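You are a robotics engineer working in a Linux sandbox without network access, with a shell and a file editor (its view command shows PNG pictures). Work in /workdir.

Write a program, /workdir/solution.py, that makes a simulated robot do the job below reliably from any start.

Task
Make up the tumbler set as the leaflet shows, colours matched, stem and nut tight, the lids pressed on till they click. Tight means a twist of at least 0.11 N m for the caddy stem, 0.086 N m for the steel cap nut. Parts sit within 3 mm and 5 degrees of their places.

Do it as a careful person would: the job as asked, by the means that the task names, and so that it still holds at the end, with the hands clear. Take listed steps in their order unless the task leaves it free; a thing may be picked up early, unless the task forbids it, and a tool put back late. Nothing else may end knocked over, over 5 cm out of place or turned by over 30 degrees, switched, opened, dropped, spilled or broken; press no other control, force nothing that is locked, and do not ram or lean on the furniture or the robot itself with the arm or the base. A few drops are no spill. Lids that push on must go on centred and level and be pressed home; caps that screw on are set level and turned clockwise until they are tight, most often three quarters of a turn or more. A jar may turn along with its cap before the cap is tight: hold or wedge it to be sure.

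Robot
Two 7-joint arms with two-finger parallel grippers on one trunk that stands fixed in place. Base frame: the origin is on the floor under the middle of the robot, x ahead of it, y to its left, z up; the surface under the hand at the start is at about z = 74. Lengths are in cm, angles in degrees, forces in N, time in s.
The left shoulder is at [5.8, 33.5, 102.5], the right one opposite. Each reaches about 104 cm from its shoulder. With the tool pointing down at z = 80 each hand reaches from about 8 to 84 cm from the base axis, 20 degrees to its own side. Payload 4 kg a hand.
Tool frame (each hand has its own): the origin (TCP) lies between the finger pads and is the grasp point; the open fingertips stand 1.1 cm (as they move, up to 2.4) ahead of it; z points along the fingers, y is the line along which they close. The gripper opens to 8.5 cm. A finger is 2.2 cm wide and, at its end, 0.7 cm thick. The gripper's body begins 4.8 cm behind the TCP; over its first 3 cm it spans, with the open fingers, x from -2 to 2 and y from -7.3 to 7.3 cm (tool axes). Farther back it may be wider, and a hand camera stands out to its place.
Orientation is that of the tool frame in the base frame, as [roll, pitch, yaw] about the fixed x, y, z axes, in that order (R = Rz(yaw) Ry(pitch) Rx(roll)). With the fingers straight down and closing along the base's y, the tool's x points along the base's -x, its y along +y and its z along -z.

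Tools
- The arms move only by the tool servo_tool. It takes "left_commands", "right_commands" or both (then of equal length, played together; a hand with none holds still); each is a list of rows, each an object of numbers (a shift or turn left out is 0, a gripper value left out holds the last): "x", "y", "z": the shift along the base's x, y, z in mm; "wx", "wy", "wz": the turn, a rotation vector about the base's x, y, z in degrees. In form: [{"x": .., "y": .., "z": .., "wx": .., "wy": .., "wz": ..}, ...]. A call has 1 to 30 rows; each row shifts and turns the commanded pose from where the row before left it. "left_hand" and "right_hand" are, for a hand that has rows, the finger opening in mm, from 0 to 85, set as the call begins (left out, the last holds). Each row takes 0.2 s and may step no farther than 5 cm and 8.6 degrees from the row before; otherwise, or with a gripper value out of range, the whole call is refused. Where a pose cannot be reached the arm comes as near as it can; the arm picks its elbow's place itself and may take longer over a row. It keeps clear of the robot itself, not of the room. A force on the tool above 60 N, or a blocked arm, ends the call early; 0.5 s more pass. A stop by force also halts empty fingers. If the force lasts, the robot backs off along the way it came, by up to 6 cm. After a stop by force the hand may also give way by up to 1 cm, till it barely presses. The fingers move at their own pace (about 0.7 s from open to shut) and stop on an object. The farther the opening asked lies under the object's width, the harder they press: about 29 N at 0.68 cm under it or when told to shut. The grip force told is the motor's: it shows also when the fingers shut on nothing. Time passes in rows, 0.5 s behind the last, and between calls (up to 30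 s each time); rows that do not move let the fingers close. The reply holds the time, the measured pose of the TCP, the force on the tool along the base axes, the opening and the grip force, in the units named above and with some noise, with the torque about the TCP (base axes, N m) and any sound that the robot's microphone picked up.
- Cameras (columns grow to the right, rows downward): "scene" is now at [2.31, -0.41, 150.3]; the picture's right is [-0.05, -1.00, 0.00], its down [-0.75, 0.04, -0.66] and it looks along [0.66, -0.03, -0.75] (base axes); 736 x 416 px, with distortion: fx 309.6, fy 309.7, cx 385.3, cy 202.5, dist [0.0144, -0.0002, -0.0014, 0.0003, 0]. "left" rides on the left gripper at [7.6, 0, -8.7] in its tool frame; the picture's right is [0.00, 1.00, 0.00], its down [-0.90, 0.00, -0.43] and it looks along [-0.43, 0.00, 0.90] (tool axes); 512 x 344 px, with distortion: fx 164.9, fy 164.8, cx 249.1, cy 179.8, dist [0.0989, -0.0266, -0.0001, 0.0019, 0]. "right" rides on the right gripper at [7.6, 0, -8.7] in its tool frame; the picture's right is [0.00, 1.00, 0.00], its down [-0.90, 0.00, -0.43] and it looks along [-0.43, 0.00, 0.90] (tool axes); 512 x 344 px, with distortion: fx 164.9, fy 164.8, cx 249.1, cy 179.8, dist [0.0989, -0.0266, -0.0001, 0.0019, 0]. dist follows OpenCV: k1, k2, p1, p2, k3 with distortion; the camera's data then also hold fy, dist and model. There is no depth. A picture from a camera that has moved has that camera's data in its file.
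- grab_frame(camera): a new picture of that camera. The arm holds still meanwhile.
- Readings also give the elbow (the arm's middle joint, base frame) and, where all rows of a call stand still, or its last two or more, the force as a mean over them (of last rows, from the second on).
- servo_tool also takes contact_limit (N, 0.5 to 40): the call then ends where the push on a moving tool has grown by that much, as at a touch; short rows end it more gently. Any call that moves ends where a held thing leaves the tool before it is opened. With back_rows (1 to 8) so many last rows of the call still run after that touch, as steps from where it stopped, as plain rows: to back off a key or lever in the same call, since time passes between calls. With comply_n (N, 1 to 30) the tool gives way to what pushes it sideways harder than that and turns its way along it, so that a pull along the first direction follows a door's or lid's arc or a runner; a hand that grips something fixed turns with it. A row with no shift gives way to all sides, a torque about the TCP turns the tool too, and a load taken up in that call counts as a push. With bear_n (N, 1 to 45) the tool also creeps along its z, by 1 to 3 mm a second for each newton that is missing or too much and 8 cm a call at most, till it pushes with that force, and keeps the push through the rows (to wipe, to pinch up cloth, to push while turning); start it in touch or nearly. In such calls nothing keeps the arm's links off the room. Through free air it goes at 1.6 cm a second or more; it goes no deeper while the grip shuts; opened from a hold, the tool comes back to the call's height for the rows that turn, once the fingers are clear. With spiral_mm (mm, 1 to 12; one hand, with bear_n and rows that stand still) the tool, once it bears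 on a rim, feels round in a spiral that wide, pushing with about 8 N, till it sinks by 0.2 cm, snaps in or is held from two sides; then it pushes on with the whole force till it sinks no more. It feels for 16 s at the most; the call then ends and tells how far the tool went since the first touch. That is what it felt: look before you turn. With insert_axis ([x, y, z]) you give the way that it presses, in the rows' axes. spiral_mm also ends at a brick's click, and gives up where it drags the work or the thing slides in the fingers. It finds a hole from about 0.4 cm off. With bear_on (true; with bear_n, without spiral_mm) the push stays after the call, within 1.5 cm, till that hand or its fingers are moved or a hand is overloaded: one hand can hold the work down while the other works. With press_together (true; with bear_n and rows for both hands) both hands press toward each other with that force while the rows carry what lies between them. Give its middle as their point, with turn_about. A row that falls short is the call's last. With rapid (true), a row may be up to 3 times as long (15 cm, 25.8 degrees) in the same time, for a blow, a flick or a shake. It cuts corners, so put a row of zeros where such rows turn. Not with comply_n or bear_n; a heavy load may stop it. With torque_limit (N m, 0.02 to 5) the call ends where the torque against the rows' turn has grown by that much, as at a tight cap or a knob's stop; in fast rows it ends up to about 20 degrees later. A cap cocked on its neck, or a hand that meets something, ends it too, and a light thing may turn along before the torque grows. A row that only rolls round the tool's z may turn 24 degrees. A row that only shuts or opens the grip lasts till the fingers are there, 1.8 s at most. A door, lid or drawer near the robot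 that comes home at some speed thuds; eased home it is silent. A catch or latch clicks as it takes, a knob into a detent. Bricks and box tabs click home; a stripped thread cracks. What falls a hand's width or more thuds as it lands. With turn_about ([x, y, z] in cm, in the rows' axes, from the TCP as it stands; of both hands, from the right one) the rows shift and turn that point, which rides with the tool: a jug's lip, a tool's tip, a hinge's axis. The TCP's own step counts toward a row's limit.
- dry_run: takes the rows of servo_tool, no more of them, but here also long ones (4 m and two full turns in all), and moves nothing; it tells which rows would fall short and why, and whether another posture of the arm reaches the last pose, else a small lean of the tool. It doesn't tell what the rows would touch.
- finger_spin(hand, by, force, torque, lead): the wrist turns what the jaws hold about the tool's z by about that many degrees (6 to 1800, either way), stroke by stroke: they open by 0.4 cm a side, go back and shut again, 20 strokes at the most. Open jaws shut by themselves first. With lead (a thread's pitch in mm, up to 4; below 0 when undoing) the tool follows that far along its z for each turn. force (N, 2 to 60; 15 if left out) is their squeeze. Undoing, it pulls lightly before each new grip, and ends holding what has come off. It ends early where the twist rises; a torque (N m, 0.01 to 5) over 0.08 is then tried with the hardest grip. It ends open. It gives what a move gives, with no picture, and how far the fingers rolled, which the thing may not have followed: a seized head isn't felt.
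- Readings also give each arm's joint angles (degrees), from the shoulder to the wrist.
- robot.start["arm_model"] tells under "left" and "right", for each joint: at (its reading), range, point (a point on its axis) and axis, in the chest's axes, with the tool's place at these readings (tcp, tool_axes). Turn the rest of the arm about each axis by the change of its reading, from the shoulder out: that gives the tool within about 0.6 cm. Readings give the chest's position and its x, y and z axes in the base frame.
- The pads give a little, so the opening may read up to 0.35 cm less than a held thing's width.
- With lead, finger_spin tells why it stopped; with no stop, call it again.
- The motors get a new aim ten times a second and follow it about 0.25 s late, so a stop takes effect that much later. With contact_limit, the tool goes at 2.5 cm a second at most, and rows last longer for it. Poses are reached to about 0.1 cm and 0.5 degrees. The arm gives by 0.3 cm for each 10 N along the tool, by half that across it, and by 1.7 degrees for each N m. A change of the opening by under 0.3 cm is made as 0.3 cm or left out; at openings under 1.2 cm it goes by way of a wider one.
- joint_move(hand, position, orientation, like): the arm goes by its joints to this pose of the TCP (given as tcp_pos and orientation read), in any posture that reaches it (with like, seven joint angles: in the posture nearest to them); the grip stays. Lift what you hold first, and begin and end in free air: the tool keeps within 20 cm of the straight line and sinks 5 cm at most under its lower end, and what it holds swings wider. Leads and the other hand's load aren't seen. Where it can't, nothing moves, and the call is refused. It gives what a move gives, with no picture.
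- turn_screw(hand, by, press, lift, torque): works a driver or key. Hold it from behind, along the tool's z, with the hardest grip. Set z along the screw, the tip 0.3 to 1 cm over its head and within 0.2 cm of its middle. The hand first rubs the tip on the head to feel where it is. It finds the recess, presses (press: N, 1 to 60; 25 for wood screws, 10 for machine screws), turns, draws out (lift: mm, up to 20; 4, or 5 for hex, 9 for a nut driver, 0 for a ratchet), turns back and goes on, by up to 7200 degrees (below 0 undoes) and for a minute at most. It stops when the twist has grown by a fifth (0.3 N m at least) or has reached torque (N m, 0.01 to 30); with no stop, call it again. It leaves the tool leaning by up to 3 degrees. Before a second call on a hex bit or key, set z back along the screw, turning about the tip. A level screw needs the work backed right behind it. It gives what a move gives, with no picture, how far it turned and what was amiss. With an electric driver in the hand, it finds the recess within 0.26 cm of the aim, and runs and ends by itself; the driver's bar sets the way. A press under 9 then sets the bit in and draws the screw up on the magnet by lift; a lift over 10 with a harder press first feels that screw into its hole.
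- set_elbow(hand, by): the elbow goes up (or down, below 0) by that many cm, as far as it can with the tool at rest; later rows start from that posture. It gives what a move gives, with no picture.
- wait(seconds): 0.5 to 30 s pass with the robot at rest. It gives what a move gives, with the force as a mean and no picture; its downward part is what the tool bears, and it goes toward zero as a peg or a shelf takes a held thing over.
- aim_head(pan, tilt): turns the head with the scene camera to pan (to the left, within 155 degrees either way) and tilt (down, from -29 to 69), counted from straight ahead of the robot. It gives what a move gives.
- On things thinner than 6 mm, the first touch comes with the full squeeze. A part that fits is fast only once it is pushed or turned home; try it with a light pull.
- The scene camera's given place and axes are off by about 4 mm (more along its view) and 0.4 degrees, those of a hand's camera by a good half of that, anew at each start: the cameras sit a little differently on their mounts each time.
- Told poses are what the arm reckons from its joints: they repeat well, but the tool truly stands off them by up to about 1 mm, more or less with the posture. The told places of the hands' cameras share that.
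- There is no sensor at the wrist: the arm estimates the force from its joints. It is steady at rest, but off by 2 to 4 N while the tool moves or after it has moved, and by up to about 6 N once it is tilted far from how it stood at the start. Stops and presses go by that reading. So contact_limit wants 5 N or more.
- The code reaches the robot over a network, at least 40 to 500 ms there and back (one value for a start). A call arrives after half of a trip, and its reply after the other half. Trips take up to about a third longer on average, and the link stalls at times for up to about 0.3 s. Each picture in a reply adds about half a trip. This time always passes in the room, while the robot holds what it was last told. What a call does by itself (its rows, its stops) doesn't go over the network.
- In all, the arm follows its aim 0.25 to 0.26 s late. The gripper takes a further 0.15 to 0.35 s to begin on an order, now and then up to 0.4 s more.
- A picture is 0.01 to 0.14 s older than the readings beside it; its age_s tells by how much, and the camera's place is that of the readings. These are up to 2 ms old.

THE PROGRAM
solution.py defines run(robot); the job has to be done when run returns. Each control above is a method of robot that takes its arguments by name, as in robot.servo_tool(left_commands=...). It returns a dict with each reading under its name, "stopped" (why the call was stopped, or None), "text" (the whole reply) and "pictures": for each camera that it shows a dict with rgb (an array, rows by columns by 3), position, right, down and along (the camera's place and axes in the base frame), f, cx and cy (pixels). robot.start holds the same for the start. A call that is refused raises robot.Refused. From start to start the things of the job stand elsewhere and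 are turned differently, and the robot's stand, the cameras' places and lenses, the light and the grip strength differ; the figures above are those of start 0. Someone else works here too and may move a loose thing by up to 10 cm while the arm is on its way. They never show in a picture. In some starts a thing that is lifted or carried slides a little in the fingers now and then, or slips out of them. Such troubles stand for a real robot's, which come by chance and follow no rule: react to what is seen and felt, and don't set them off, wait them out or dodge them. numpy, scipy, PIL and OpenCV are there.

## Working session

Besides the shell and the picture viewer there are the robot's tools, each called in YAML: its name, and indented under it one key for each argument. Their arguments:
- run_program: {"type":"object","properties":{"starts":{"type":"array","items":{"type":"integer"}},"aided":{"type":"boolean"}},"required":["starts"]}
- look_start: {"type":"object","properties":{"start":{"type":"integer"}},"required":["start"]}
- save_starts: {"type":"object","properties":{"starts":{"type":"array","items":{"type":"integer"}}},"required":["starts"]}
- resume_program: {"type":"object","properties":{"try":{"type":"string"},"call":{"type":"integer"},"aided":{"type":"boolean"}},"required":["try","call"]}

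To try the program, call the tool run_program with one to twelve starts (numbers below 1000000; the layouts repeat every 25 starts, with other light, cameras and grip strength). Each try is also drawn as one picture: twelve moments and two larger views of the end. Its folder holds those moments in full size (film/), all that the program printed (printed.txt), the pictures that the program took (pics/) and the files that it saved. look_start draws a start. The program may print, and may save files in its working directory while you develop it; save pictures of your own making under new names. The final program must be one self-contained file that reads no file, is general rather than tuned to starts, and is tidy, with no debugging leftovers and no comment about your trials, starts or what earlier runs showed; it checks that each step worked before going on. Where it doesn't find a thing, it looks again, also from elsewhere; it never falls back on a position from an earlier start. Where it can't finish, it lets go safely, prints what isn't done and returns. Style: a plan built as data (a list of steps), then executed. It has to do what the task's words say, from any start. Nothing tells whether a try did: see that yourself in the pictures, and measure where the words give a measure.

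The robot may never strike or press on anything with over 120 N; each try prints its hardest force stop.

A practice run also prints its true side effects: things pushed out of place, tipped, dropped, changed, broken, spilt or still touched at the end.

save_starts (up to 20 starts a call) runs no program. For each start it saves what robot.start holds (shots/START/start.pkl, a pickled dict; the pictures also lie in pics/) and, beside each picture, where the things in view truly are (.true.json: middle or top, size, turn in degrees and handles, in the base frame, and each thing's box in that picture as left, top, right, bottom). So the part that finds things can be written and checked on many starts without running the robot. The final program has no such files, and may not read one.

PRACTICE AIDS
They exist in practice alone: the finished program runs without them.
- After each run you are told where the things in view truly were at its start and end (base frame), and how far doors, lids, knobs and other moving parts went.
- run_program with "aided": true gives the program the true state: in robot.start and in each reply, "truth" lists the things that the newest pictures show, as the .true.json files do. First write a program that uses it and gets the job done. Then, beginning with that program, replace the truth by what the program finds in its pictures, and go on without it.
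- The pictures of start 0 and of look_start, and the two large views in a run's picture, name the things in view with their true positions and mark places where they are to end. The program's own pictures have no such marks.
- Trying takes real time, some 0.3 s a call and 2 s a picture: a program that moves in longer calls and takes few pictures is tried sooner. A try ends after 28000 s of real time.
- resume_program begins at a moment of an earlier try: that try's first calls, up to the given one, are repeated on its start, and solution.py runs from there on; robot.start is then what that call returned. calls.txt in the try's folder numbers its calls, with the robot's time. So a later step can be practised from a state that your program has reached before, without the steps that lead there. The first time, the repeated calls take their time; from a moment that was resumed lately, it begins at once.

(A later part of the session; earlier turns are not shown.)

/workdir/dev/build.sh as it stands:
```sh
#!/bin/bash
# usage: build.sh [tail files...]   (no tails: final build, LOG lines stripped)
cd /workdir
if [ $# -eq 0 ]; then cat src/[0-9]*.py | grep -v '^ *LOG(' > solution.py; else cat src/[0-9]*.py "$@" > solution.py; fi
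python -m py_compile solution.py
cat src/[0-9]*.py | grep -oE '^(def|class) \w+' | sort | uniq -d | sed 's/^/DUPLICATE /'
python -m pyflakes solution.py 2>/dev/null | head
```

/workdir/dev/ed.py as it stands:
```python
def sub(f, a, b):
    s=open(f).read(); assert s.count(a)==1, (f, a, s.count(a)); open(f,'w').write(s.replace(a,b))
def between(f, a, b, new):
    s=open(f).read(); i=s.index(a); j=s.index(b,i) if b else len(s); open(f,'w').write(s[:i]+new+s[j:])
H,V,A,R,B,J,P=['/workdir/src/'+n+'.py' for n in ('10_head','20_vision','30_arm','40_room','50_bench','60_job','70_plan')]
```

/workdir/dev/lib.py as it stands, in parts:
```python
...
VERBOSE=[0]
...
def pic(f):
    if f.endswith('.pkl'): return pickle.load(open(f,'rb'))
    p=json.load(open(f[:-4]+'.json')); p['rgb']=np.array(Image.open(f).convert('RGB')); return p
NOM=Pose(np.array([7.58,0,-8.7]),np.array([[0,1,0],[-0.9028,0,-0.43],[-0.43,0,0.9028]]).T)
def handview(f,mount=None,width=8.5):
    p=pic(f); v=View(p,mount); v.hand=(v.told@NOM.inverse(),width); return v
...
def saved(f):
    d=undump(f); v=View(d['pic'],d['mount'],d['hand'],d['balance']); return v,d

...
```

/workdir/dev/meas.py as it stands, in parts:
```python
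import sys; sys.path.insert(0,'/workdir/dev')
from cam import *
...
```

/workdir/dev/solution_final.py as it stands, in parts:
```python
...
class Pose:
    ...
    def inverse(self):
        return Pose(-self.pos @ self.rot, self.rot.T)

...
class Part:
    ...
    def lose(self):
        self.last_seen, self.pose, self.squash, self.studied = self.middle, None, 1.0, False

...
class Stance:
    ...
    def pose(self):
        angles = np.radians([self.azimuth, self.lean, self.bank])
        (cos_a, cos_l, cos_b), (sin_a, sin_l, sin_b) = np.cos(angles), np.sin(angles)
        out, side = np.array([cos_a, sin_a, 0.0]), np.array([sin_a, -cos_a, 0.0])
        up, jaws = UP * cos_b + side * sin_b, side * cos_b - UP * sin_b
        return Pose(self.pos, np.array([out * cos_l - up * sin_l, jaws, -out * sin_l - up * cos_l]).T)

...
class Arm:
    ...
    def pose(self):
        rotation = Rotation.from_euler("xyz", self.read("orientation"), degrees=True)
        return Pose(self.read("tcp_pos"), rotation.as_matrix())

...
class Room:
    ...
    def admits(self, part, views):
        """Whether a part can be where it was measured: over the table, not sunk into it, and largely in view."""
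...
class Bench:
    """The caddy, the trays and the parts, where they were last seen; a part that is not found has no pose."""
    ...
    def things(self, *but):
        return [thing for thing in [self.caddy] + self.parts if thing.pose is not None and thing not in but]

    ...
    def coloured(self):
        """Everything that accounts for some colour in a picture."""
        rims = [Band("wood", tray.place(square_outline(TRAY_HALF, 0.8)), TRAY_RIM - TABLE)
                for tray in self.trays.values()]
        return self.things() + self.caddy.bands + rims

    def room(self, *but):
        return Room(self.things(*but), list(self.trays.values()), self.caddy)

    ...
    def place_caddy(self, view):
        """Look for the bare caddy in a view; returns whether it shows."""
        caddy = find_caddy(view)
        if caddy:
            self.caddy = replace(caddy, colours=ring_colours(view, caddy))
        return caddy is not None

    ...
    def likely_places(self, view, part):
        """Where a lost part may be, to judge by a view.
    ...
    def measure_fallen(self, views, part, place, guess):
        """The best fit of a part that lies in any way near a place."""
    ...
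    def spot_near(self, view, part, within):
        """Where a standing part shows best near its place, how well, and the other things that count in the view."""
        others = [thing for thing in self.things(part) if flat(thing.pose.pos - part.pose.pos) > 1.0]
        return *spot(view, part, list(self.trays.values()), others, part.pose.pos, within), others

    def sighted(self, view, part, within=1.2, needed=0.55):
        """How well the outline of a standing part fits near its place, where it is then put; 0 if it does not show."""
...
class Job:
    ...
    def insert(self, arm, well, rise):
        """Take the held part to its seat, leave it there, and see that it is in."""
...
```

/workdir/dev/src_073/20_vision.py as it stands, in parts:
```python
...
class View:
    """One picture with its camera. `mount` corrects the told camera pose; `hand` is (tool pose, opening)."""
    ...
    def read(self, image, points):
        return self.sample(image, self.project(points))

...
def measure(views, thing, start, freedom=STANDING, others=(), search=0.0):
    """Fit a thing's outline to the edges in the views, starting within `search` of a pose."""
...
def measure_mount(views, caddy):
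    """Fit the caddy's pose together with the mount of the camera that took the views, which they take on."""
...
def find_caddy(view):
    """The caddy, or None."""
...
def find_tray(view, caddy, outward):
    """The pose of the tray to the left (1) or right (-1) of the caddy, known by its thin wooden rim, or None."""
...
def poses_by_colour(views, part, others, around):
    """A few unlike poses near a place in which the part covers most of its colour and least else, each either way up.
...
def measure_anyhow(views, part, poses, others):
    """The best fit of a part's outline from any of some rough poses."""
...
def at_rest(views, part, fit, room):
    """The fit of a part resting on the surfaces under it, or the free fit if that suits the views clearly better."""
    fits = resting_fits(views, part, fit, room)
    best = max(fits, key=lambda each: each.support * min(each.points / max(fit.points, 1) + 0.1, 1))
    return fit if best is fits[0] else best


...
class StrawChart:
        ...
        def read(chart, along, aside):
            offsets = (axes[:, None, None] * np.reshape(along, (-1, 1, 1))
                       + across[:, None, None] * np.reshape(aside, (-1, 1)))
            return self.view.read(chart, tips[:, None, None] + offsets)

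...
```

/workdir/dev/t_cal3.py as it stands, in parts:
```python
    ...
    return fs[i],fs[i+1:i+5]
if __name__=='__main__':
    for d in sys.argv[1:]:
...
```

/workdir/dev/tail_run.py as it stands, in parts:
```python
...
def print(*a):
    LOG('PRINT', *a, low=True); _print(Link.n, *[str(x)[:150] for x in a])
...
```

View /tmp/m.png

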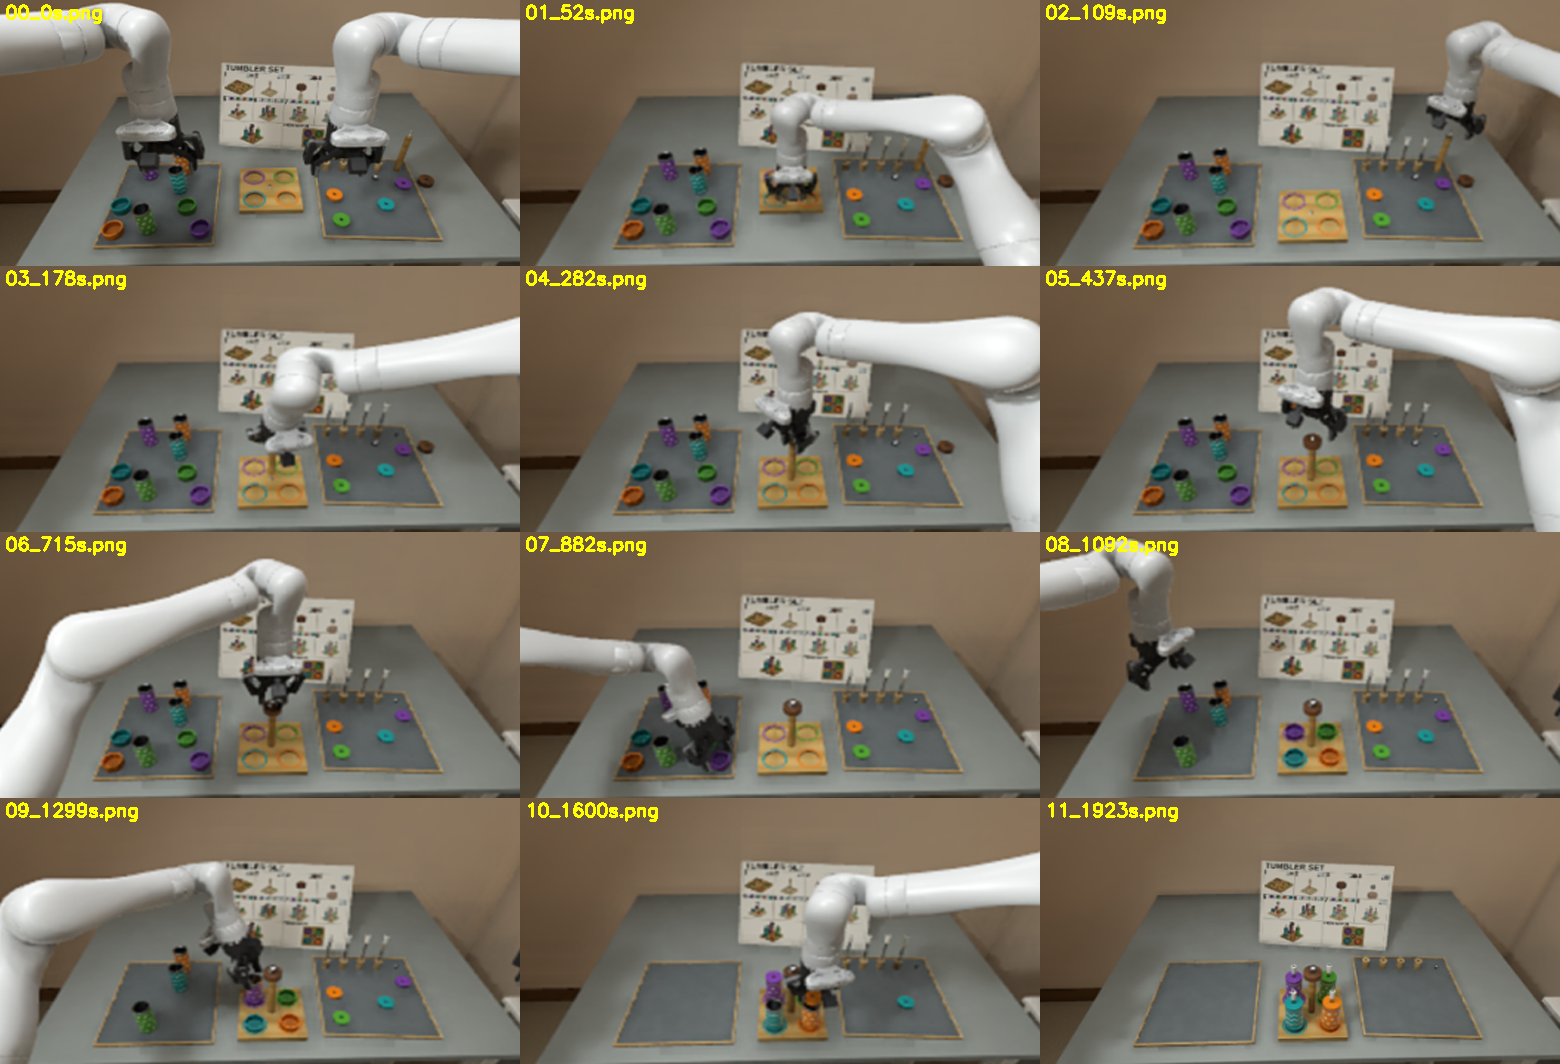

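```bash
cd /workdir; export OMP_NUM_THREADS=1; awk '$2>1020 && $2<1290' runs/073_start116/calls.txt | grep -c .; awk '$2>1020 && $2<1290' runs/073_start116/calls.txt | sed -n '1p;$p'; ls runs/073_start116/pics/*.png | sed 's/.*\///;s/.png//' | sort -n | awk -F_ '$1>560 && $1<760' | tr '\n' ' '; cat dev/pm.py; sed -n 8,90p src/20_vision.py
```

```text
135
584 1021.9 s servo_tool
718 1289.5 s servo_tool
565_left 573_left 577_left 584_left 595_right 600_right 604_right 610_right 615_right 625_left 630_left 635_left 644_left 650_left 655_left 660_left 666_left 671_left 676_left 680_left 683_left 687_left 691_left 695_right 697_scene 700_left 703_left 706_left 710_left 714_left 718_right 720_scene 723_left 726_left 729_left 733_left 737_left 740_left 744_right 746_scene 749_left 753_left 756_left import sys, cv2, numpy as np, glob
run=sys.argv[1]; t=[]
for n in sys.argv[2:]:
    f=glob.glob(f'/workdir/runs/{run}/pics/{int(n):03d}_*.png')[0]
    im=cv2.resize(cv2.imread(f),(512,344)); cv2.putText(im,f.split('/')[-1][:-4],(5,18),0,0.6,(0,255,255),2); t.append(im)
while len(t)%3: t.append(0*t[0])
cv2.imwrite('/tmp/m.png',np.vstack([np.hstack(t[i:i+3]) for i in range(0,len(t),3)]))
    return np.median(lit / lit.mean(axis=1, keepdims=True), axis=0)


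class View:
    """One picture with its camera. `mount` corrects the told camera pose; `hand` is (tool pose, opening)."""

    def __init__(self, picture, mount=None, hand=None, balance=None):
        self.image = picture["rgb"].astype(np.float32)
        left, _, right = np.linalg.svd(np.array([picture["right"], picture["down"], picture["along"]], float).T)
        self.told = Pose(np.array(picture["position"], float), left @ right)
        self.pose = self.told @ mount if mount else self.told
        self.focal = np.array([picture["f"], picture.get("fy", picture["f"])])
        self.centre = np.array([picture["cx"], picture["cy"]])
        self.lens = np.array(picture.get("dist", np.zeros(5)), float)
        self.hand = hand
        self.smooth = cv2.GaussianBlur(self.image, (0, 0), 0.7)
        table = self.read(self.smooth, grid(np.arange(46.0, 84), np.arange(-55.0, 50), [TABLE]))
        evened = table / (cast_of(table) if balance is None else balance)
        greys = table[(evened.min(axis=1) > 45) & (np.ptp(evened, axis=1) < 0.3 * evened.max(axis=1))]
        if len(greys) < 20:
            greys = np.full((1, 3), 120.0)
        self.balance = cast_of(greys) if balance is None else balance
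        evened = self.smooth / self.balance / np.median(greys)
        evened = np.where(self.smooth > 250, evened.max(axis=2, keepdims=True), evened)  # glare has no colour
        self.hsv = cv2.cvtColor(evened.astype(np.float32), cv2.COLOR_RGB2HSV)
        soft = cv2.GaussianBlur(self.image, (0, 0), 1.0)
        self.slopes = [cv2.Sobel(soft, cv2.CV_32F, 1 - k, k, scale=0.125) for k in (0, 1)]

    @property
    def eye(self):
        return self.pose.pos

    def project(self, points):
        """The pixels of points; those far outside the lens's field land outside the picture."""
        local = self.pose.local(points)
        plane = local[..., :2] / np.maximum(local[..., 2:], 1e-3)
        x, y = plane[..., 0], plane[..., 1]
        square = np.minimum(x * x + y * y, 3.6)
        k1, k2, p1, p2, k3 = self.lens
        radial = 1 + square * (k1 + square * (k2 + square * k3))
        tangential = np.stack([2 * p1 * x * y + p2 * (square + 2 * x * x),
                               2 * p2 * x * y + p1 * (square + 2 * y * y)], axis=-1)
        bent = plane * radial[..., None] + np.where(square[..., None] < 3.6, tangential, 0)
        return np.clip(bent * self.focal + self.centre, -1e4, 1e4)

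    @staticmethod
    def sample(image, pixels, method=cv2.INTER_LINEAR):
        """The image's values at an array of pixels."""
        listed = np.asarray(pixels, np.float32).reshape(-1, 2)
        padded = np.concatenate([listed, np.zeros((1024 - len(listed) % 1024, 2), np.float32)])
        values = cv2.remap(image, padded.reshape(-1, 1024, 2), None, method)
        return values.reshape(-1, *image.shape[2:])[:len(listed)].reshape(pixels.shape[:-1] + image.shape[2:])

    def read(self, image, points):
        return self.sample(image, self.project(points))

    def tint(self, colour):
        """For each pixel, from 0 to 1, how well it has that colour."""
        share = np.ones(self.hsv.shape[:2], np.float32)
        for channel, ((low, high), ramp) in enumerate(zip(TINTS[colour], (5.0, 0.1, 0.15))):
            value = self.hsv[..., channel]
            share *= np.clip(np.minimum(value - low, high - value) / ramp + 0.5, 0, 1)
        return share

    def contrasts(self):
        """For each dull pixel, by what share it is lighter, and by how much it is paler, than its surroundings."""
        vivid, bright = (np.clip(100 * self.hsv[..., channel], 0, 255).astype(np.uint8) for channel in (1, 2))
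        usual_vivid, usual_bright = (cv2.medianBlur(layer, 31).astype(np.float32) for layer in (vivid, bright))
        return (vivid < 45) * (bright - usual_bright) / (usual_bright + 10), (vivid < 45) * (usual_vivid - vivid) / 100

    def highlights(self):
        """For each pixel, from 0 to 1, how white it shines."""
        return np.clip(self.contrasts()[0] / 0.2 - 0.6, 0, 1) * (self.hsv[..., 1] < 0.3)

    def steel(self):
        """Likewise for steel, which mirrors what is round it: it stands out in any way, mostly near a highlight."""
        lighter, paler = self.contrasts()
        near_highlight = cv2.dilate(self.highlights(), np.ones((9, 9)))
        return np.clip(np.maximum(abs(lighter), paler) / 0.12 - 1, 0, 1) * (0.6 + 0.4 * near_highlight)

    def shows(self, points, others=(), margin=0.15):
        """Which of the points lie in the picture, hidden neither by the gripper nor by the other things."""
        listed = points.reshape(-1, 3)
```

```bash
cd /workdir; python dev/pm.py 073_start116 671 676 680 683 687 691 700 703 706 749 753 756; ls runs/073_start116/pics/*.png | sed 's/.*\///;s/.png//' | sort -n | head -24 | tr '\n' ' '; sed -n '/^def spot(/,/^def find_tray/p' src/20_vision.py | head -90; sed -n '/^def poses_by_colour/,/^def hole_shows/p' src/20_vision.py | head -120
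```

```text
000_left 000_right 000_scene 006_scene 010_right 015_right 019_right 022_right 026_right 032_right 041_right 047_left 052_left 056_left 059_left 064_left 071_right 077_right 083_right 088_right 091_right 096_right 101_right 109_right def spot(view, part, trays, others, around=None, within=1.2):
    """The pose where the standing part shows best, anywhere or around a place, and its score (NaN if hidden)."""
    free = view.unexplained(others)
    if around is None:
        feet = grid(*WORK_AREA, [TABLE])
    else:
        near = steps(within, 0.2 if within < 3 else 0.3)
        feet = grid(near, near, [0]) + around
    feet[:, 2] = floor_at(feet, trays)
    if len(feet) > 1000 and part.colour in TINTS:
        tint = cv2.blur(view.tint(part.colour) * free, (5, 5))
        _, bottom, top = max(part.shape.sections)
        feet = feet[np.mean([view.read(tint, feet + UP * z) for z in np.linspace(bottom, top, 5)], axis=0) > 0.15]
    elif len(feet) <= 1000 and np.mean(np.isnan(likeness(view, part, feet[::7], free))) > 0.3:
        return None, math.nan
    scores = likeness(view, part, feet, free) if len(feet) else np.array([np.nan])
    if np.all(np.isnan(scores)):
        return None, math.nan
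    return Pose(feet[np.nanargmax(scores)]), float(np.nanmax(scores))


def spot_all(view, parts, trays, others):
    """Find standing parts anywhere in a view, the clearest first; sets their poses and returns those found."""
    found = []
    for needed in (0.85, 0.72, 0.55):
        for part in parts:
            if part not in found:
                pose, score = spot(view, part, trays, list(others) + found)
                if score > needed:
                    part.pose = pose
                    found.append(part)
    return found


# ----------------------------------------------------------------------------------------------
# Finding things that lie in any way
# ----------------------------------------------------------------------------------------------

def colour_chart(view, part, others):
    """For each pixel, how well it has the part's colour, unless one of the other things accounts for that."""
    tint = view.steel() if part.colour == "steel" else view.tint(part.colour)
    if part.colour not in COLOURS:
        tint = tint * view.on_table(STEEL_LIMIT if part.colour == "steel" else LEAFLET_FRONT)
    others = [other for other in others
              if other.colour == part.colour or not (part.colour in COLOURS or isinstance(other, Caddy))]
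    chart = cv2.morphologyEx(tint * view.unexplained(others), cv2.MORPH_CLOSE, np.ones((5, 5)))
    return np.maximum(chart, binary_erosion(binary_fill_holes(chart > 0.5)))


def frames_along(axes):
    """For each unit vector, a rotation matrix that has it as its z."""
    across = unit(np.cross([0.36, 0.48, 0.8], axes))
    return np.stack([np.cross(across, axes), across, axes], axis=-1)


def coloured_faces(part):
    """The height of the middle of a part's coloured body; points on that, from there, and their areas as normals."""
    radius, bottom, top = max(part.shape.sections, key=lambda section: section[0] * (section[2] - section[1]))
    if part.kind == "tumbler":
        bottom, top = bottom + 0.3, top - 0.6
    half, levels = (top - bottom) / 2, math.ceil(2 * math.sqrt((top - bottom) / radius))
    spokes = ring(20)
    points = [spokes * radius + UP * half * level for level in (2 * np.arange(levels) + 1) / levels - 1]
    areas = [spokes * radius * 2 * half / levels] * levels
    for end, share in () if part.kind == "tumbler" else grid([-1, 1], [0.41, 0.71, 0.91]):
        points.append(spokes * radius * share + UP * end * half)
        areas.append(0 * spokes + UP * end * radius ** 2 / 6)
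    return bottom + half, np.concatenate(points), np.concatenate(areas)


def poses_by_colour(views, part, others, around):
    """A few unlike poses near a place in which the part covers most of its colour and least else, each either way up.

    Random poses are bred from the best so far of each slant.
    """
    random, reach = np.random.default_rng(0), max(part.shape.radius, part.shape.height / 2)
    height, points, areas = coloured_faces(part)
    slants = unit(np.concatenate([[UP], ring(6) + UP * 1.7, ring(10) + UP * 0.6, ring(12)[:6]]))
    votes = []
    for view in views:
        against = (1 - colour_chart(view, part, [])) * (0.3 + 0.7 * view.unexplained(others))
        votes.append(cv2.GaussianBlur(colour_chart(view, part, others) - against, (0, 0), 1.5))

    def depth(axes):
        return min(height, part.shape.height - height) * abs(axes[:, 2]) + min(part.shape.sections)[0] * flat(axes)

    def cover(middles, axes):
        frames, total = frames_along(axes).transpose(0, 2, 1), 0.0
        placed, facing = middles[:, None] + points @ frames, areas @ frames
        for view, vote in zip(views, votes):
def poses_by_colour(views, part, others, around):
    """A few unlike poses near a place in which the part covers most of its colour and least else, each either way up.

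    Random poses are bred from the best so far of each slant.
    """
    random, reach = np.random.default_rng(0), max(part.shape.radius, part.shape.height / 2)
    height, points, areas = coloured_faces(part)
    slants = unit(np.concatenate([[UP], ring(6) + UP * 1.7, ring(10) + UP * 0.6, ring(12)[:6]]))
    votes = []
    for view in views:
        against = (1 - colour_chart(view, part, [])) * (0.3 + 0.7 * view.unexplained(others))
        votes.append(cv2.GaussianBlur(colour_chart(view, part, others) - against, (0, 0), 1.5))

    def depth(axes):
        return min(height, part.shape.height - height) * abs(axes[:, 2]) + min(part.shape.sections)[0] * flat(axes)

    def cover(middles, axes):
        frames, total = frames_along(axes).transpose(0, 2, 1), 0.0
        placed, facing = middles[:, None] + points @ frames, areas @ frames
        for view, vote in zip(views, votes):
            rays = view.eye - placed
            shown = np.maximum(np.sum(facing * rays, axis=2), 0) / np.linalg.norm(rays, axis=2) ** 3
            total += np.sum(shown * view.read(vote, placed), axis=1)
        return total

    axes = unit(random.normal(size=(6000, 3)) * np.array([[1, 1, 1], [1, 1, 0], [0.1, 0.1, 1]])[np.arange(6000) % 3])
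    middles = around + random.normal(0, 1, axes.shape) * [1 + reach / 2, 1 + reach / 2, 0.7] + UP * depth(axes)[:, None]
    for scatter in (1.0, 0.7, 0.5, 0.35, 0.25, 0.18, 0.12, 0.08, 0.0):
        middles[:, 2] = np.clip(middles[:, 2], TABLE - 0.3 + depth(axes), around[2] + 3 + depth(axes))
        order = np.argsort(-cover(middles, axes))
        firsts = np.sort(np.unique(abs(axes[order] @ slants.T).argmax(axis=1), return_index=True)[1])
        best = np.repeat(order[np.r_[firsts[:12], :6]], 80) if scatter else order[firsts[:3]]
        middles = middles[best] + random.normal(0, scatter, (len(best), 3))
        axes = unit(axes[best] + random.normal(0, 0.8 * scatter / reach, (len(best), 3)))
    return [Pose(middle - height * axis, frames_along(axis))
            for middle, along in zip(middles, axes) for axis in (along, -along)]


def poses_by_edges(views, part, place):
    """The few poses, either way round, in which a slender part that lies level across a place best meets edges."""
    slides, found = grid([0], steps(CADDY_HALF, 0.2), steps(6, 2), [0], [0], [0]), []
    for azimuth in range(0, 180, 2):
        pose = part.shape.resting(place, azimuth, 90)
        found.append(best_match(views, part, pose, slides, replace(STANDING, axes=pose.rot)))
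    parts = [replace(part, pose=pose) for pose, _ in sorted(found, key=lambda entry: -entry[1])[:4]]
    return [pose for lying in parts for pose in (lying.pose, lying.flipped)]


def measure_near(views, part, pose, shift, swing, others):
    """The fit of a part's outline from a pose that may be off by about a shift and a swing, in any way."""
    random = np.random.default_rng(0)
    for scale in (0.5, 0.2):
        freedom = Freedom((shift, shift, shift, swing, swing, 0.001), pose.rot, UP * part.shape.height / 2)
        pose = best_match(views, part, pose, random.normal(size=(1500, 6)) * freedom.spread * scale, freedom, others)[0]
    return measure(views, part, pose, freedom, others)


def measure_anyhow(views, part, poses, others):
    """The best fit of a part's outline from any of some rough poses."""
    half, fits = part.shape.height / 2, []
    for pose in poses:
        if part.shape.slender:
            slides = grid(steps(0.3, 0.1), steps(0.3, 0.1), steps(half * flat(pose.axis), 0.2), [0], [0], [0])
            pose = best_match(views, part, pose, slides, replace(STANDING, axes=pose.rot), others)[0]
        fits.append(measure_near(views, part, pose, 0.5, 25 / max(half, part.shape.radius), others))
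        LOG("   any", fits[-1].pose.place(UP * half), fits[-1].pose.axis, round(fits[-1].support, 2), fits[-1].points)
    return max(fits, key=lambda fit: fit.points * (fit.support - 0.45))


def resting_fits(views, part, fit, room):
    """A free fit, marked down a little, and the fits of the ways in which the part may rest on the surfaces there."""
    pivot, azimuth, shape = UP * part.shape.height / 2, bearing_of(fit.pose.axis), part.shape
    middle, swings = fit.pose.place(pivot), range(0, 360, 180 if shape.slender else 30)
    place = np.r_[middle[:2], room.floor(middle[None], 0.0)]
    poses = [shape.resting(place, azimuth, tilt) for tilt in (0, 180)]
    poses += [shape.resting(place, azimuth + swing, shape.lying) for swing in swings]
    poses = [pose for pose in poses if abs(pose.place(pivot) - middle)[2] < 0.9]
    if shape.slender and 70 < fit.pose.tilt < 110:
        bridging = (room.bedded(shape, middle, azimuth + swing) for swing in swings)
        poses += [pose for pose in bridging if abs(pose.tilt - shape.lying) > 1]
    freedom = replace(LYING_FLAT, pivot=pivot)
    resting = [measure(views, part, pose, freedom, room.things, 0.3) for pose in poses]
    return [replace(fit, support=fit.support - 0.08)] + resting


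def at_rest(views, part, fit, room):
    """The fit of a part resting on the surfaces under it, or the free fit if that suits the views clearly better."""
    fits = resting_fits(views, part, fit, room)
    best = max(fits, key=lambda each: each.support * min(each.points / max(fit.points, 1) + 0.1, 1))
    return fit if best is fits[0] else best


def hole_shows(views, pose, shifts, others):
```

View /tmp/m.png

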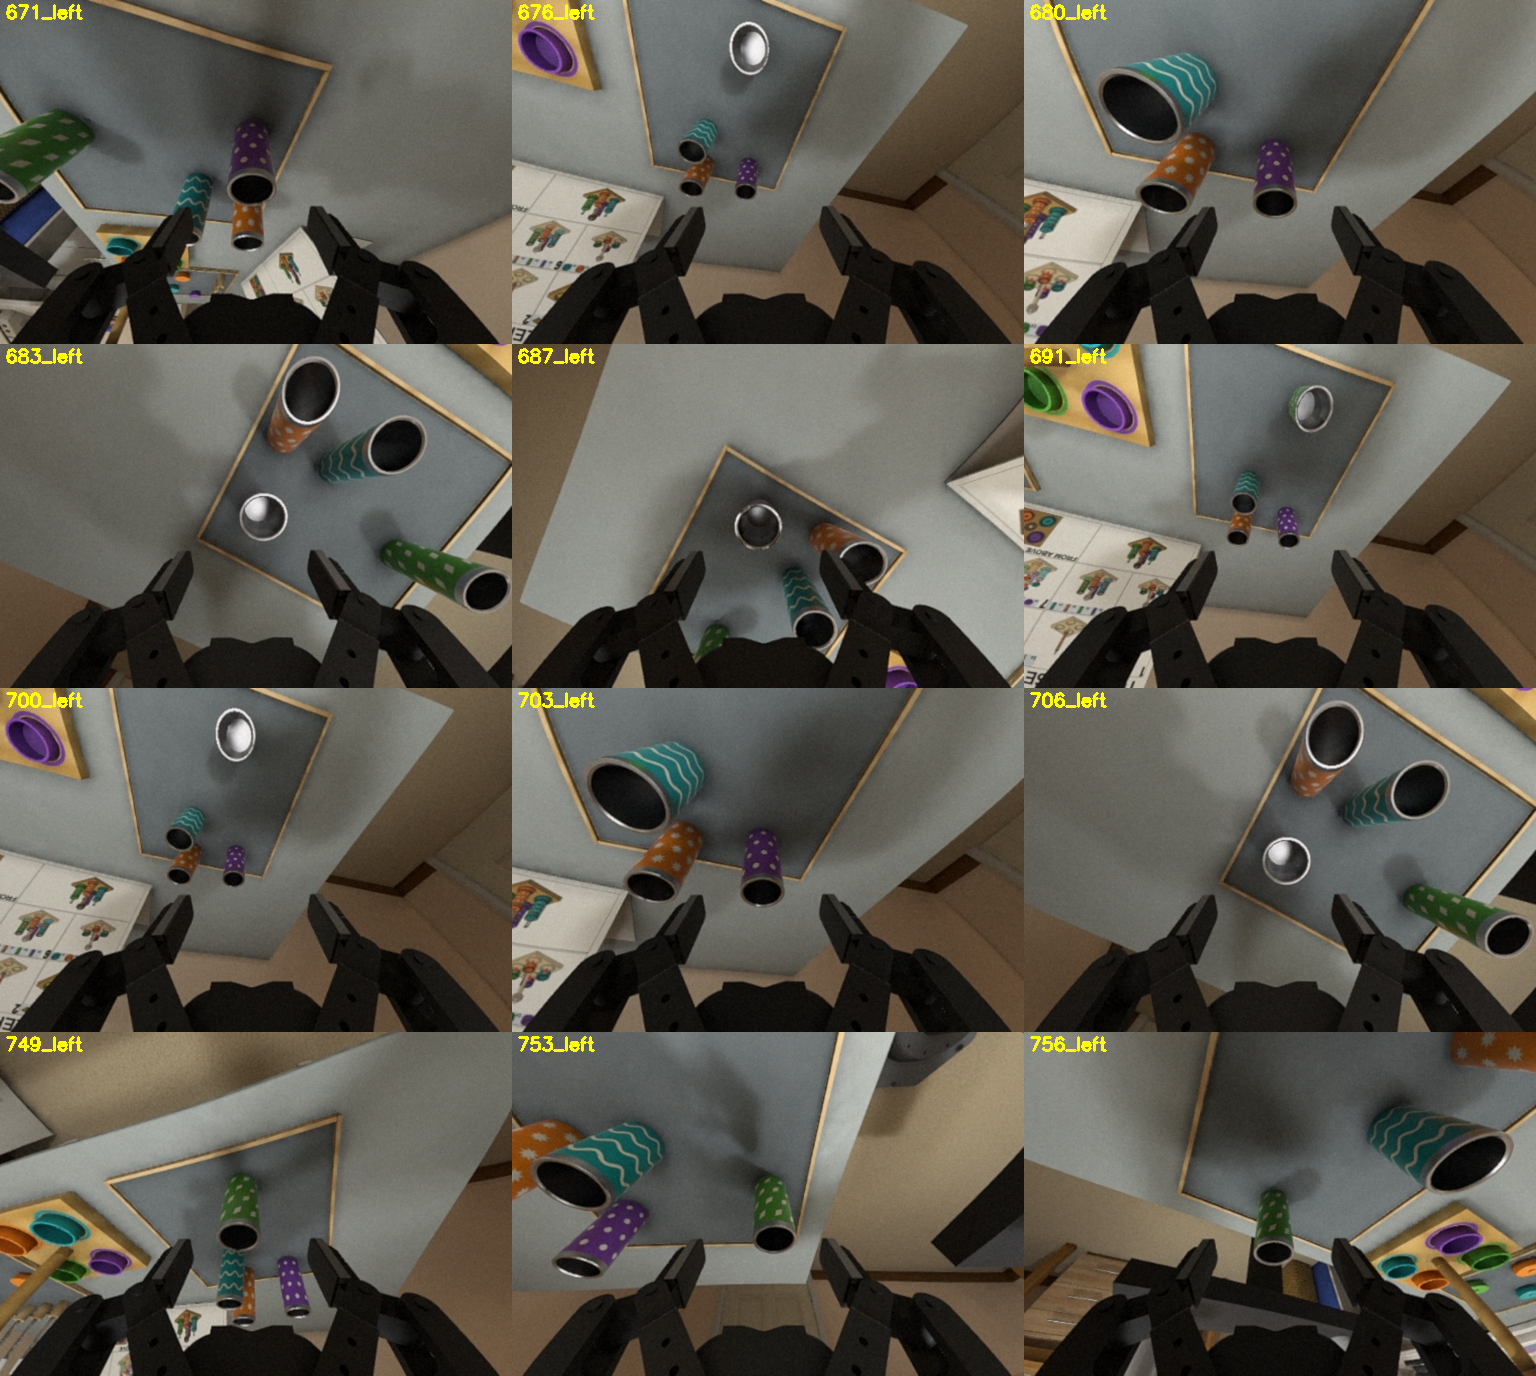

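```bash
cd /workdir; export OMP_NUM_THREADS=1; cat dev/t_cal3.py | head -20; sed -n '/    def edges(self/,/^def measure_mount/p' src/20_vision.py; cat > dev/t_116.py <<'E'
import sys; sys.path.insert(0,'/workdir/dev')
from lib import *
D='/workdir/runs/073_start116/pics/'
cal=[handview(D+f'{n:03d}_left.png') for n in (47,52,56,59)]
caddy=find_caddy(cal[0]); f=measure_mount(cal,caddy); mount,bal=cal[0].told.inverse()@cal[0].pose,cal[0].balance
def V(n):
    v=View(pic(D+f'{n:03d}_left.png'),mount,balance=bal); v.hand=(v.told@NOM.inverse(),8.5); return v
bench=Bench(); bench.place_caddy(cal[0]); bench.caddy.pose=f.pose
bench.trays['left']=find_tray(V(64),bench.caddy,1)
for c,p in dict(teal=(68.4,20.5),orange=(76.1,20.5),green=(54.4,26.4),purple=(74.4,30.1)).items(): bench.part('tumbler',c).pose=Pose(np.r_[p,74.6])
part=bench.part('tumbler','purple'); true=part.pose
if __name__=='__main__':
    print('cal',f.support,'sighted',bench.spot_near(V(671),part,1.2)[1],bench.sighted(V(671),part),part.pose.pos)
    part.pose=true; part.lose(); VERBOSE[0]=1
    for first,ns in ((676,(680,683,687)),(700,(703,706,710)),(723,(726,729,733))):
        places=bench.likely_places(V(first),part); vs=[V(n) for n in ns]; print(places)
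        fit=bench.measure_fallen(vs,part,places[0],Pose(places[0])); print('->',fit.pose.pos,fit.pose.axis,fit.support,fit.points,fit.good,bench.room().admits(replace(part,pose=fit.pose),vs))
        fit=measure(vs,part,true,others=bench.things()); print('true',fit.pose.pos,fit.support,fit.points,bench.room().admits(replace(part,pose=fit.pose),vs))
E
python dev/t_116.py
```

```text
import sys,json,glob,os,importlib.util,numpy as np,cv2
spec=importlib.util.spec_from_file_location('sol',os.environ.get('SOL','/workdir/solution.py')); S=importlib.util.module_from_spec(spec); sys.modules['sol']=S; spec.loader.exec_module(S)
globals().update({k:v for k,v in vars(S).items() if not k.startswith('__')})
def pic(f):
    p=json.load(open(f)); p['rgb']=cv2.imread(f[:-5]+'.png')[...,::-1].copy(); return p
def listing(d):
    return sorted([f for f in glob.glob(d+'/pics/*.json') if 'true' not in f], key=lambda f:int(os.path.basename(f).split('_')[0]))
SEAT=Pose(np.array([7.6,0,-8.7]),np.array([[0,1,0],[-0.9,0,-0.43],[-0.43,0,0.9]]).T/np.array([1,np.hypot(.9,.43),np.hypot(.9,.43)]))
def hand_view(f,mount=None):
    v=View(pic(f),mount); v.hand=(v.told@SEAT.inverse(),8.5); return v
def first(d):
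    fs=listing(d)[3:]
    i=next(i for i,f in enumerate(fs) if 'scene' in f)
    return fs[i],fs[i+1:i+5]
if __name__=='__main__':
    for d in sys.argv[1:]:
        sc,hs=first('runs/'+d)
        caddy=find_caddy(View(pic(sc))); views=[hand_view(f) for f in hs]
        print(d,'scene',caddy.pose.pos.round(2),round(caddy.pose.yaw,1))
        for view in views:
    def edges(self, thing, pose, others):
        """The visible outline of a thing: points in its own frame, their pixels and the normals there."""
        points, tangents = thing.outline(pose.local(self.eye))
        shown = self.shows(pose.place(points), others)
        points, tangents = points[shown], tangents[shown]
        pixels = self.project(pose.place(points))
        along = unit(self.project(pose.place(points + 0.01 * tangents)) - pixels)
        return points, pixels, along[:, ::-1] * [1, -1]

    def edge_strength(self, pixels, normals):
        """From 0 to 1, how strong an edge runs through each pixel, across its normal."""
        across = sum(self.sample(slope, pixels) * normals[..., k:k + 1] for k, slope in enumerate(self.slopes))
        strength = np.linalg.norm(across, axis=-1)
        return strength / (strength + 14.0)

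    def trace(self, pixels, normals, reach):
        """The strongest edge within reach of each pixel along its normal: where it is, and a weight for it."""
        offsets = steps(reach + 1.5, 0.25)
        profiles = self.sample(self.image, pixels[:, None] + offsets[:, None] * normals[:, None], cv2.INTER_CUBIC)
        slope = 4 * np.linalg.norm(gaussian_filter1d(profiles, 2.4, axis=1, order=1, mode="nearest"), axis=2)
        before, middle, after = slope[:, :-2], slope[:, 1:-1], slope[:, 2:]
        offsets = offsets[1:-1]
        peaks = (middle > before) & (middle >= after) & (abs(offsets) <= reach)
        merit = peaks * middle * np.exp(-0.5 * (offsets / reach) ** 2)
        best = (np.arange(len(pixels)), merit.argmax(axis=1))
        bend = np.minimum(before[best] - 2 * middle[best] + after[best], -1e-6)
        found = offsets[best[1]] + np.clip(0.125 * (before[best] - after[best]) / bend, -0.25, 0.25)
        return pixels + found[:, None] * normals, np.clip((middle[best] - 5) / 20, 0, 1) * peaks[best]


# ----------------------------------------------------------------------------------------------
# Measuring things by their edges
# ----------------------------------------------------------------------------------------------

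@dataclass
class Freedom:
    """How a pose may change: about a pivot in the thing, by shifts and turns along `axes`, with these spreads."""
    spread: tuple
    axes: np.ndarray = field(default_factory=lambda: np.eye(3))
    pivot: np.ndarray = field(default_factory=lambda: np.zeros(3))

    def apply(self, pose, change):
        rot = turn(self.axes @ change[3:]) @ pose.rot
        return Pose(pose.place(self.pivot) + self.axes @ change[:3] - rot @ self.pivot, rot)


STANDING = Freedom((2, 2, 0.001, 0.001, 0.001, 0.001))
LYING_FLAT = Freedom((2, 2, 0.001, 0.001, 0.001, 10))


@dataclass
class Fit:
    """A measured pose, with the share of the visible outline that lies on edges and how many points that has."""
    pose: Pose
    support: float
    points: int

    @property
    def good(self):
        return self.support > 0.45 and self.points >= 20


def best_match(views, thing, pose, changes, freedom=STANDING, others=()):
    """Of the given changes to a pose, the pose whose outline lies best on edges, and how well."""
    turns = Rotation.from_rotvec(changes[:, 3:] @ freedom.axes.T, degrees=True).as_matrix()
    total, count = np.zeros(len(changes)), 0
    for view in views:
        points, _, normals = view.edges(thing, pose, others)
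        arms = (points - freedom.pivot) @ pose.rot.T
        moved = arms @ turns.transpose(0, 2, 1) + (pose.place(freedom.pivot) + changes[:, :3] @ freedom.axes.T)[:, None]
        total += view.edge_strength(view.project(moved), normals).sum(axis=1)
        count += len(points)
    return freedom.apply(pose, changes[total.argmax()]), total.max() / max(count, 1)


def solve(misfit, weights, values, spread, rounds=4):
    """Robust least squares of misfits in pixels, with values that are expected near zero."""
    for _ in range(rounds):
        now = misfit(values)
        slopes = np.stack([(misfit(values + 1e-3 * step) - now) / 1e-3 for step in np.eye(len(values))], axis=1)
        trust = weights / (1 + (now / 0.5) ** 2)
        values = values - np.linalg.solve(slopes.T @ (slopes * trust[:, None]) + np.diag(spread ** -2.0),
                                          slopes.T @ (now * trust) + values / spread ** 2)
    return values


class Tracing:
    """The edges that were found near a thing's outline in each of some views, at a pose for each."""

    def __init__(self, views, poses, thing, others, reach):
        self.views, self.outlines, weights = views, [], []
        for view, pose in zip(views, poses):
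            points, pixels, normals = view.edges(thing, pose, others)
            found, weight = view.trace(pixels, normals, reach)
            self.outlines.append((points, found, normals))
            weights.append(weight)
        self.weights = np.concatenate(weights)

    def misfit(self, pose):
        return np.concatenate([np.sum((view.project(pose.place(points)) - found) * normals, axis=1)
                               for view, (points, found, normals) in zip(self.views, self.outlines)])

    def fit(self, pose):
        on_edges = (abs(self.misfit(pose)) < 0.8) & (self.weights > 0.1)
        return Fit(pose, float(on_edges.sum() / max(len(on_edges), 1)), len(on_edges))


def measure(views, thing, start, freedom=STANDING, others=(), search=0.0):
    """Fit a thing's outline to the edges in the views, starting within `search` of a pose."""
    if search:
        near = steps(search, max(0.08, search / 12))
        start = best_match(views, thing, start, grid(near, near, [0], [0], [0], [0]), STANDING, others)[0]
    values = np.zeros(6)
    for reach in (2.5, 1.5, 1.25):
        tracing = Tracing(views, [freedom.apply(start, values)] * len(views), thing, others, reach)
        values = solve(lambda trial: tracing.misfit(freedom.apply(start, trial)), tracing.weights, values,
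                       np.array(freedom.spread, float))
    return tracing.fit(freedom.apply(start, values))


def measure_mount(views, caddy):
cal 0.9986772486772487 sighted nan 0.0 [74.4 30.1 74.6]
[array([75.6 , 30.4 , 75.25]), array([62.8 , -0.8 , 75.25])]
   any [74.37 30.15 78.35] [ 0.01  0.01 -1.  ] 0.68 300
   any [74.19 30.05 79.39] [0.03 0.01 1.  ] 0.64 236
   any [73.74 29.85 79.14] [-0.18 -0.07 -0.98] 0.62 246
   any [73.65 29.85 79.52] [0.16 0.06 0.99] 0.48 222
   any [73.14 30.22 78.63] [-0.28  0.02 -0.96] 0.6 189
   any [74.09 30.17 79.4 ] [ 0.05 -0.01  1.  ] 0.6 228
   any [74.37 30.1  79.72] [0. 0. 1.] 0.59 307
-> [74.35 30.1  83.1 ] [ 0.01  0.01 -1.  ] 0.6766666666666666 300 True False
true [74.35 30.09 74.6 ] 0.6677524429967426 307 True
[array([75.6 , 30.4 , 75.25]), array([62.4 , -0.8 , 75.25])]
   any [74.46 30.16 78.41] [ 0.03  0.01 -1.  ] 0.7 294
   any [74.37 30.14 79.37] [ 0.   -0.01  1.  ] 0.63 305
   any [73.18 29.96 78.57] [-0.26 -0.04 -0.96] 0.66 245
   any [73.59 29.9  79.64] [0.19 0.05 0.98] 0.47 224
   any [73.26 30.37 79.06] [-0.28  0.03 -0.96] 0.61 245
   any [73.95 30.22 79.39] [ 0.09 -0.03  1.  ] 0.53 226
   any [74.4  30.15 79.7 ] [-0.   -0.01  1.  ] 0.58 305
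-> [74.34 30.11 83.16] [ 0.03  0.01 -1.  ] 0.6972789115646258 294 True False
true [74.37 30.11 74.6 ] 0.6547231270358306 307 True
[array([75.6 , 30.4 , 75.25]), array([62.4 , -0.8 , 75.25])]
   any [74.14 29.98 78.82] [-0.06 -0.07 -1.  ] 0.57 246
   any [74.2  30.08 79.35] [0.03 0.   1.  ] 0.67 302
   any [73.75 29.87 79.11] [-0.17 -0.07 -0.98] 0.59 246
   any [73.97 29.89 79.27] [0.09 0.04 1.  ] 0.49 221
   any [73.29 30.39 79.28] [-0.28  0.04 -0.96] 0.57 240
   any [73.31 29.94 79.2 ] [0.22 0.03 0.98] 0.39 221
   any [74.36 30.12 79.7 ] [ 0.01 -0.    1.  ] 0.58 307
-> [74.35 30.08 74.6 ] [0. 0. 1.] 0.6091205211726385 307 True True
true [74.34 30.09 74.6 ] 0.5960912052117264 307 True
```

```bash
cd /workdir; export OMP_NUM_THREADS=1; cat > dev/t_rest.py <<'E'
import sys,re,os,inspect; sys.path.insert(0,'/workdir/dev')
import lib
from lib import *
src=open('/workdir/src/20_vision.py').read(); body=src[src.index('def resting_fits'):src.index('def at_rest')]
assert '[2] < 0.9]' in body
old=lib.resting_fits; exec(body.replace('[2] < 0.9]','[2] < 1.15]'),vars(lib)); new=lib.resting_fits
cases=[]
for lg in sorted(glob.glob('runs/*/log.txt')):
    d=os.path.dirname(lg)
    if d[5:8]<'038': continue
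    vs=sorted(int(f[-8:-4].lstrip('v')) for f in glob.glob(d+'/v*.pkl'))
    for l in open(lg):
        m=re.match(r'! (\d+) \d+ study (.*?) \[(.*?)\] .* (\d)$',l.strip())
        if m and m[2] not in ('nut','straw'): cases.append((d,[n for n in vs if n<=int(m[1])][-int(m[4]):],m[2],np.array(m[3].split(),float)))
k=int(sys.argv[1]); n=0; t0=time.time()
cases.sort(key=lambda c:'tumbler' not in c[2])
for d,ns,name,place in cases[k::2]:
    if time.time()-t0>520: break
    try: got=[saved(f'{d}/v{i:03d}.pkl') for i in ns]
    except Exception as e: continue
    if not got: continue
    views=[g[0] for g in got]; bench=got[-1][1]['bench']; part=next(p for p in bench.parts if p.name==name); part.pose=None
    try:
        room=bench.room(); free=measure_anyhow(views,part,poses_by_colour(views,part,bench.coloured(),place)+[Pose(place)],room.things)
    except Exception as e: print('skip',d,e); continue
    out=[]
    for f in (old,new):
        lib.resting_fits=f; r=at_rest(views,part,free,room); out.append((replace(part,pose=r.pose).middle,r.pose.axis,round(r.support,2),bool(room.admits(replace(part,pose=r.pose),views))))
    n+=1
    if np.linalg.norm(out[0][0]-out[1][0])>0.02:
        tr=[t['centre'] for t in got[-1][1]['truth'] or [] if part.kind==t['name'].split()[-1] and part.colour in t['name']]
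        print(d,ns,name,out,'truth',tr,flush=True)
print('checked',n,'of',len(cases[k::2]))
E
(python dev/t_rest.py 0 > /tmp/a.txt 2>&1 & python dev/t_rest.py 1 > /tmp/b.txt 2>&1; wait); cut -c1-300 /tmp/a.txt /tmp/b.txt | tail -30
```

```text
checked 131 of 131
runs/040_start11 [592, 595, 598] orange tumbler [(array([57.93, -3.81, 79.94]), array([-0.02,  0.91, -0.42]), 0.43, True), (array([58.19, -3.73, 80.95]), array([ 0., -0., -1.]), 0.39, True)] truth [[33.0, 175.0, 2.1]]
runs/040_start11 [652, 655, 658] orange tumbler [(array([57.95, -3.83, 79.97]), array([-0.01,  0.9 , -0.43]), 0.41, True), (array([58.2 , -3.72, 80.95]), array([-0.,  0., -1.]), 0.34, True)] truth []
runs/040_start18 [132, 135, 138] stem [(array([ 66.5 , -62.8 ,  84.07]), array([-0., -0.,  1.]), 0.22, True), (array([ 66.52, -62.55,  82.95]), array([ 0., -0., -1.]), 0.25, True)] truth []
runs/040_start18 [164, 167, 170] stem [(array([ 66.73, -62.63,  84.06]), array([0.  , 0.02, 1.  ]), 0.26, True), (array([ 66.74, -62.53,  82.95]), array([ 0., -0., -1.]), 0.28, True)] truth []
runs/040_start24 [150, 153, 157] stem [(array([66.14, 60.29, 83.94]), array([-0.01,  0.  ,  1.  ]), 0.06, True), (array([66.42, 60.01, 82.95]), array([ 0., -0., -1.]), 0.05, True)] truth []
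runs/040_start24 [267, 270, 274] stem [(array([61.95, 67.21, 75.99]), array([1.  , 0.03, 0.02]), 0.11, True), (array([61.96, 66.92, 74.88]), array([-1., -0., -0.]), 0.12, True)] truth []
runs/044_start6 [1000, 1003, 1007] orange lid [(array([58.14, -1.68, 79.3 ]), array([-0.92,  0.18, -0.33]), 0.43, True), (array([57.98, -2.3 , 78.4 ]), array([ 0.8, -0.6,  0. ]), 0.35, True)] truth [[48.9, 11.1, 74.8]]
checked 130 of 130
```

```bash
cd /workdir; export OMP_NUM_THREADS=1; python - <<'E'
exec(open('dev/ed.py').read())
sub(V, "middle)[2] < 0.9]", "middle)[2] < 1.15]")
E
python dev/t_116.py | grep -- '->'; bash dev/build.sh; python dev/lint.py; diff dev/solution_073.py solution.py; cp solution.py dev/solution_074.py
```

```text
-> [74.36 30.09 74.6 ] [0. 0. 1.] 0.6384364820846905 307 True True
-> [74.37 30.11 74.6 ] [-0. -0.  1.] 0.6558441558441559 308 True True
-> [74.35 30.08 74.6 ] [0. 0. 1.] 0.6091205211726385 307 True True
unused run
2929 lines; over 120: 0 over 125: 0 max 120
[]
929c929
<     poses = [pose for pose in poses if abs(pose.place(pivot) - middle)[2] < 0.9]
---
>     poses = [pose for pose in poses if abs(pose.place(pivot) - middle)[2] < 1.15]
```

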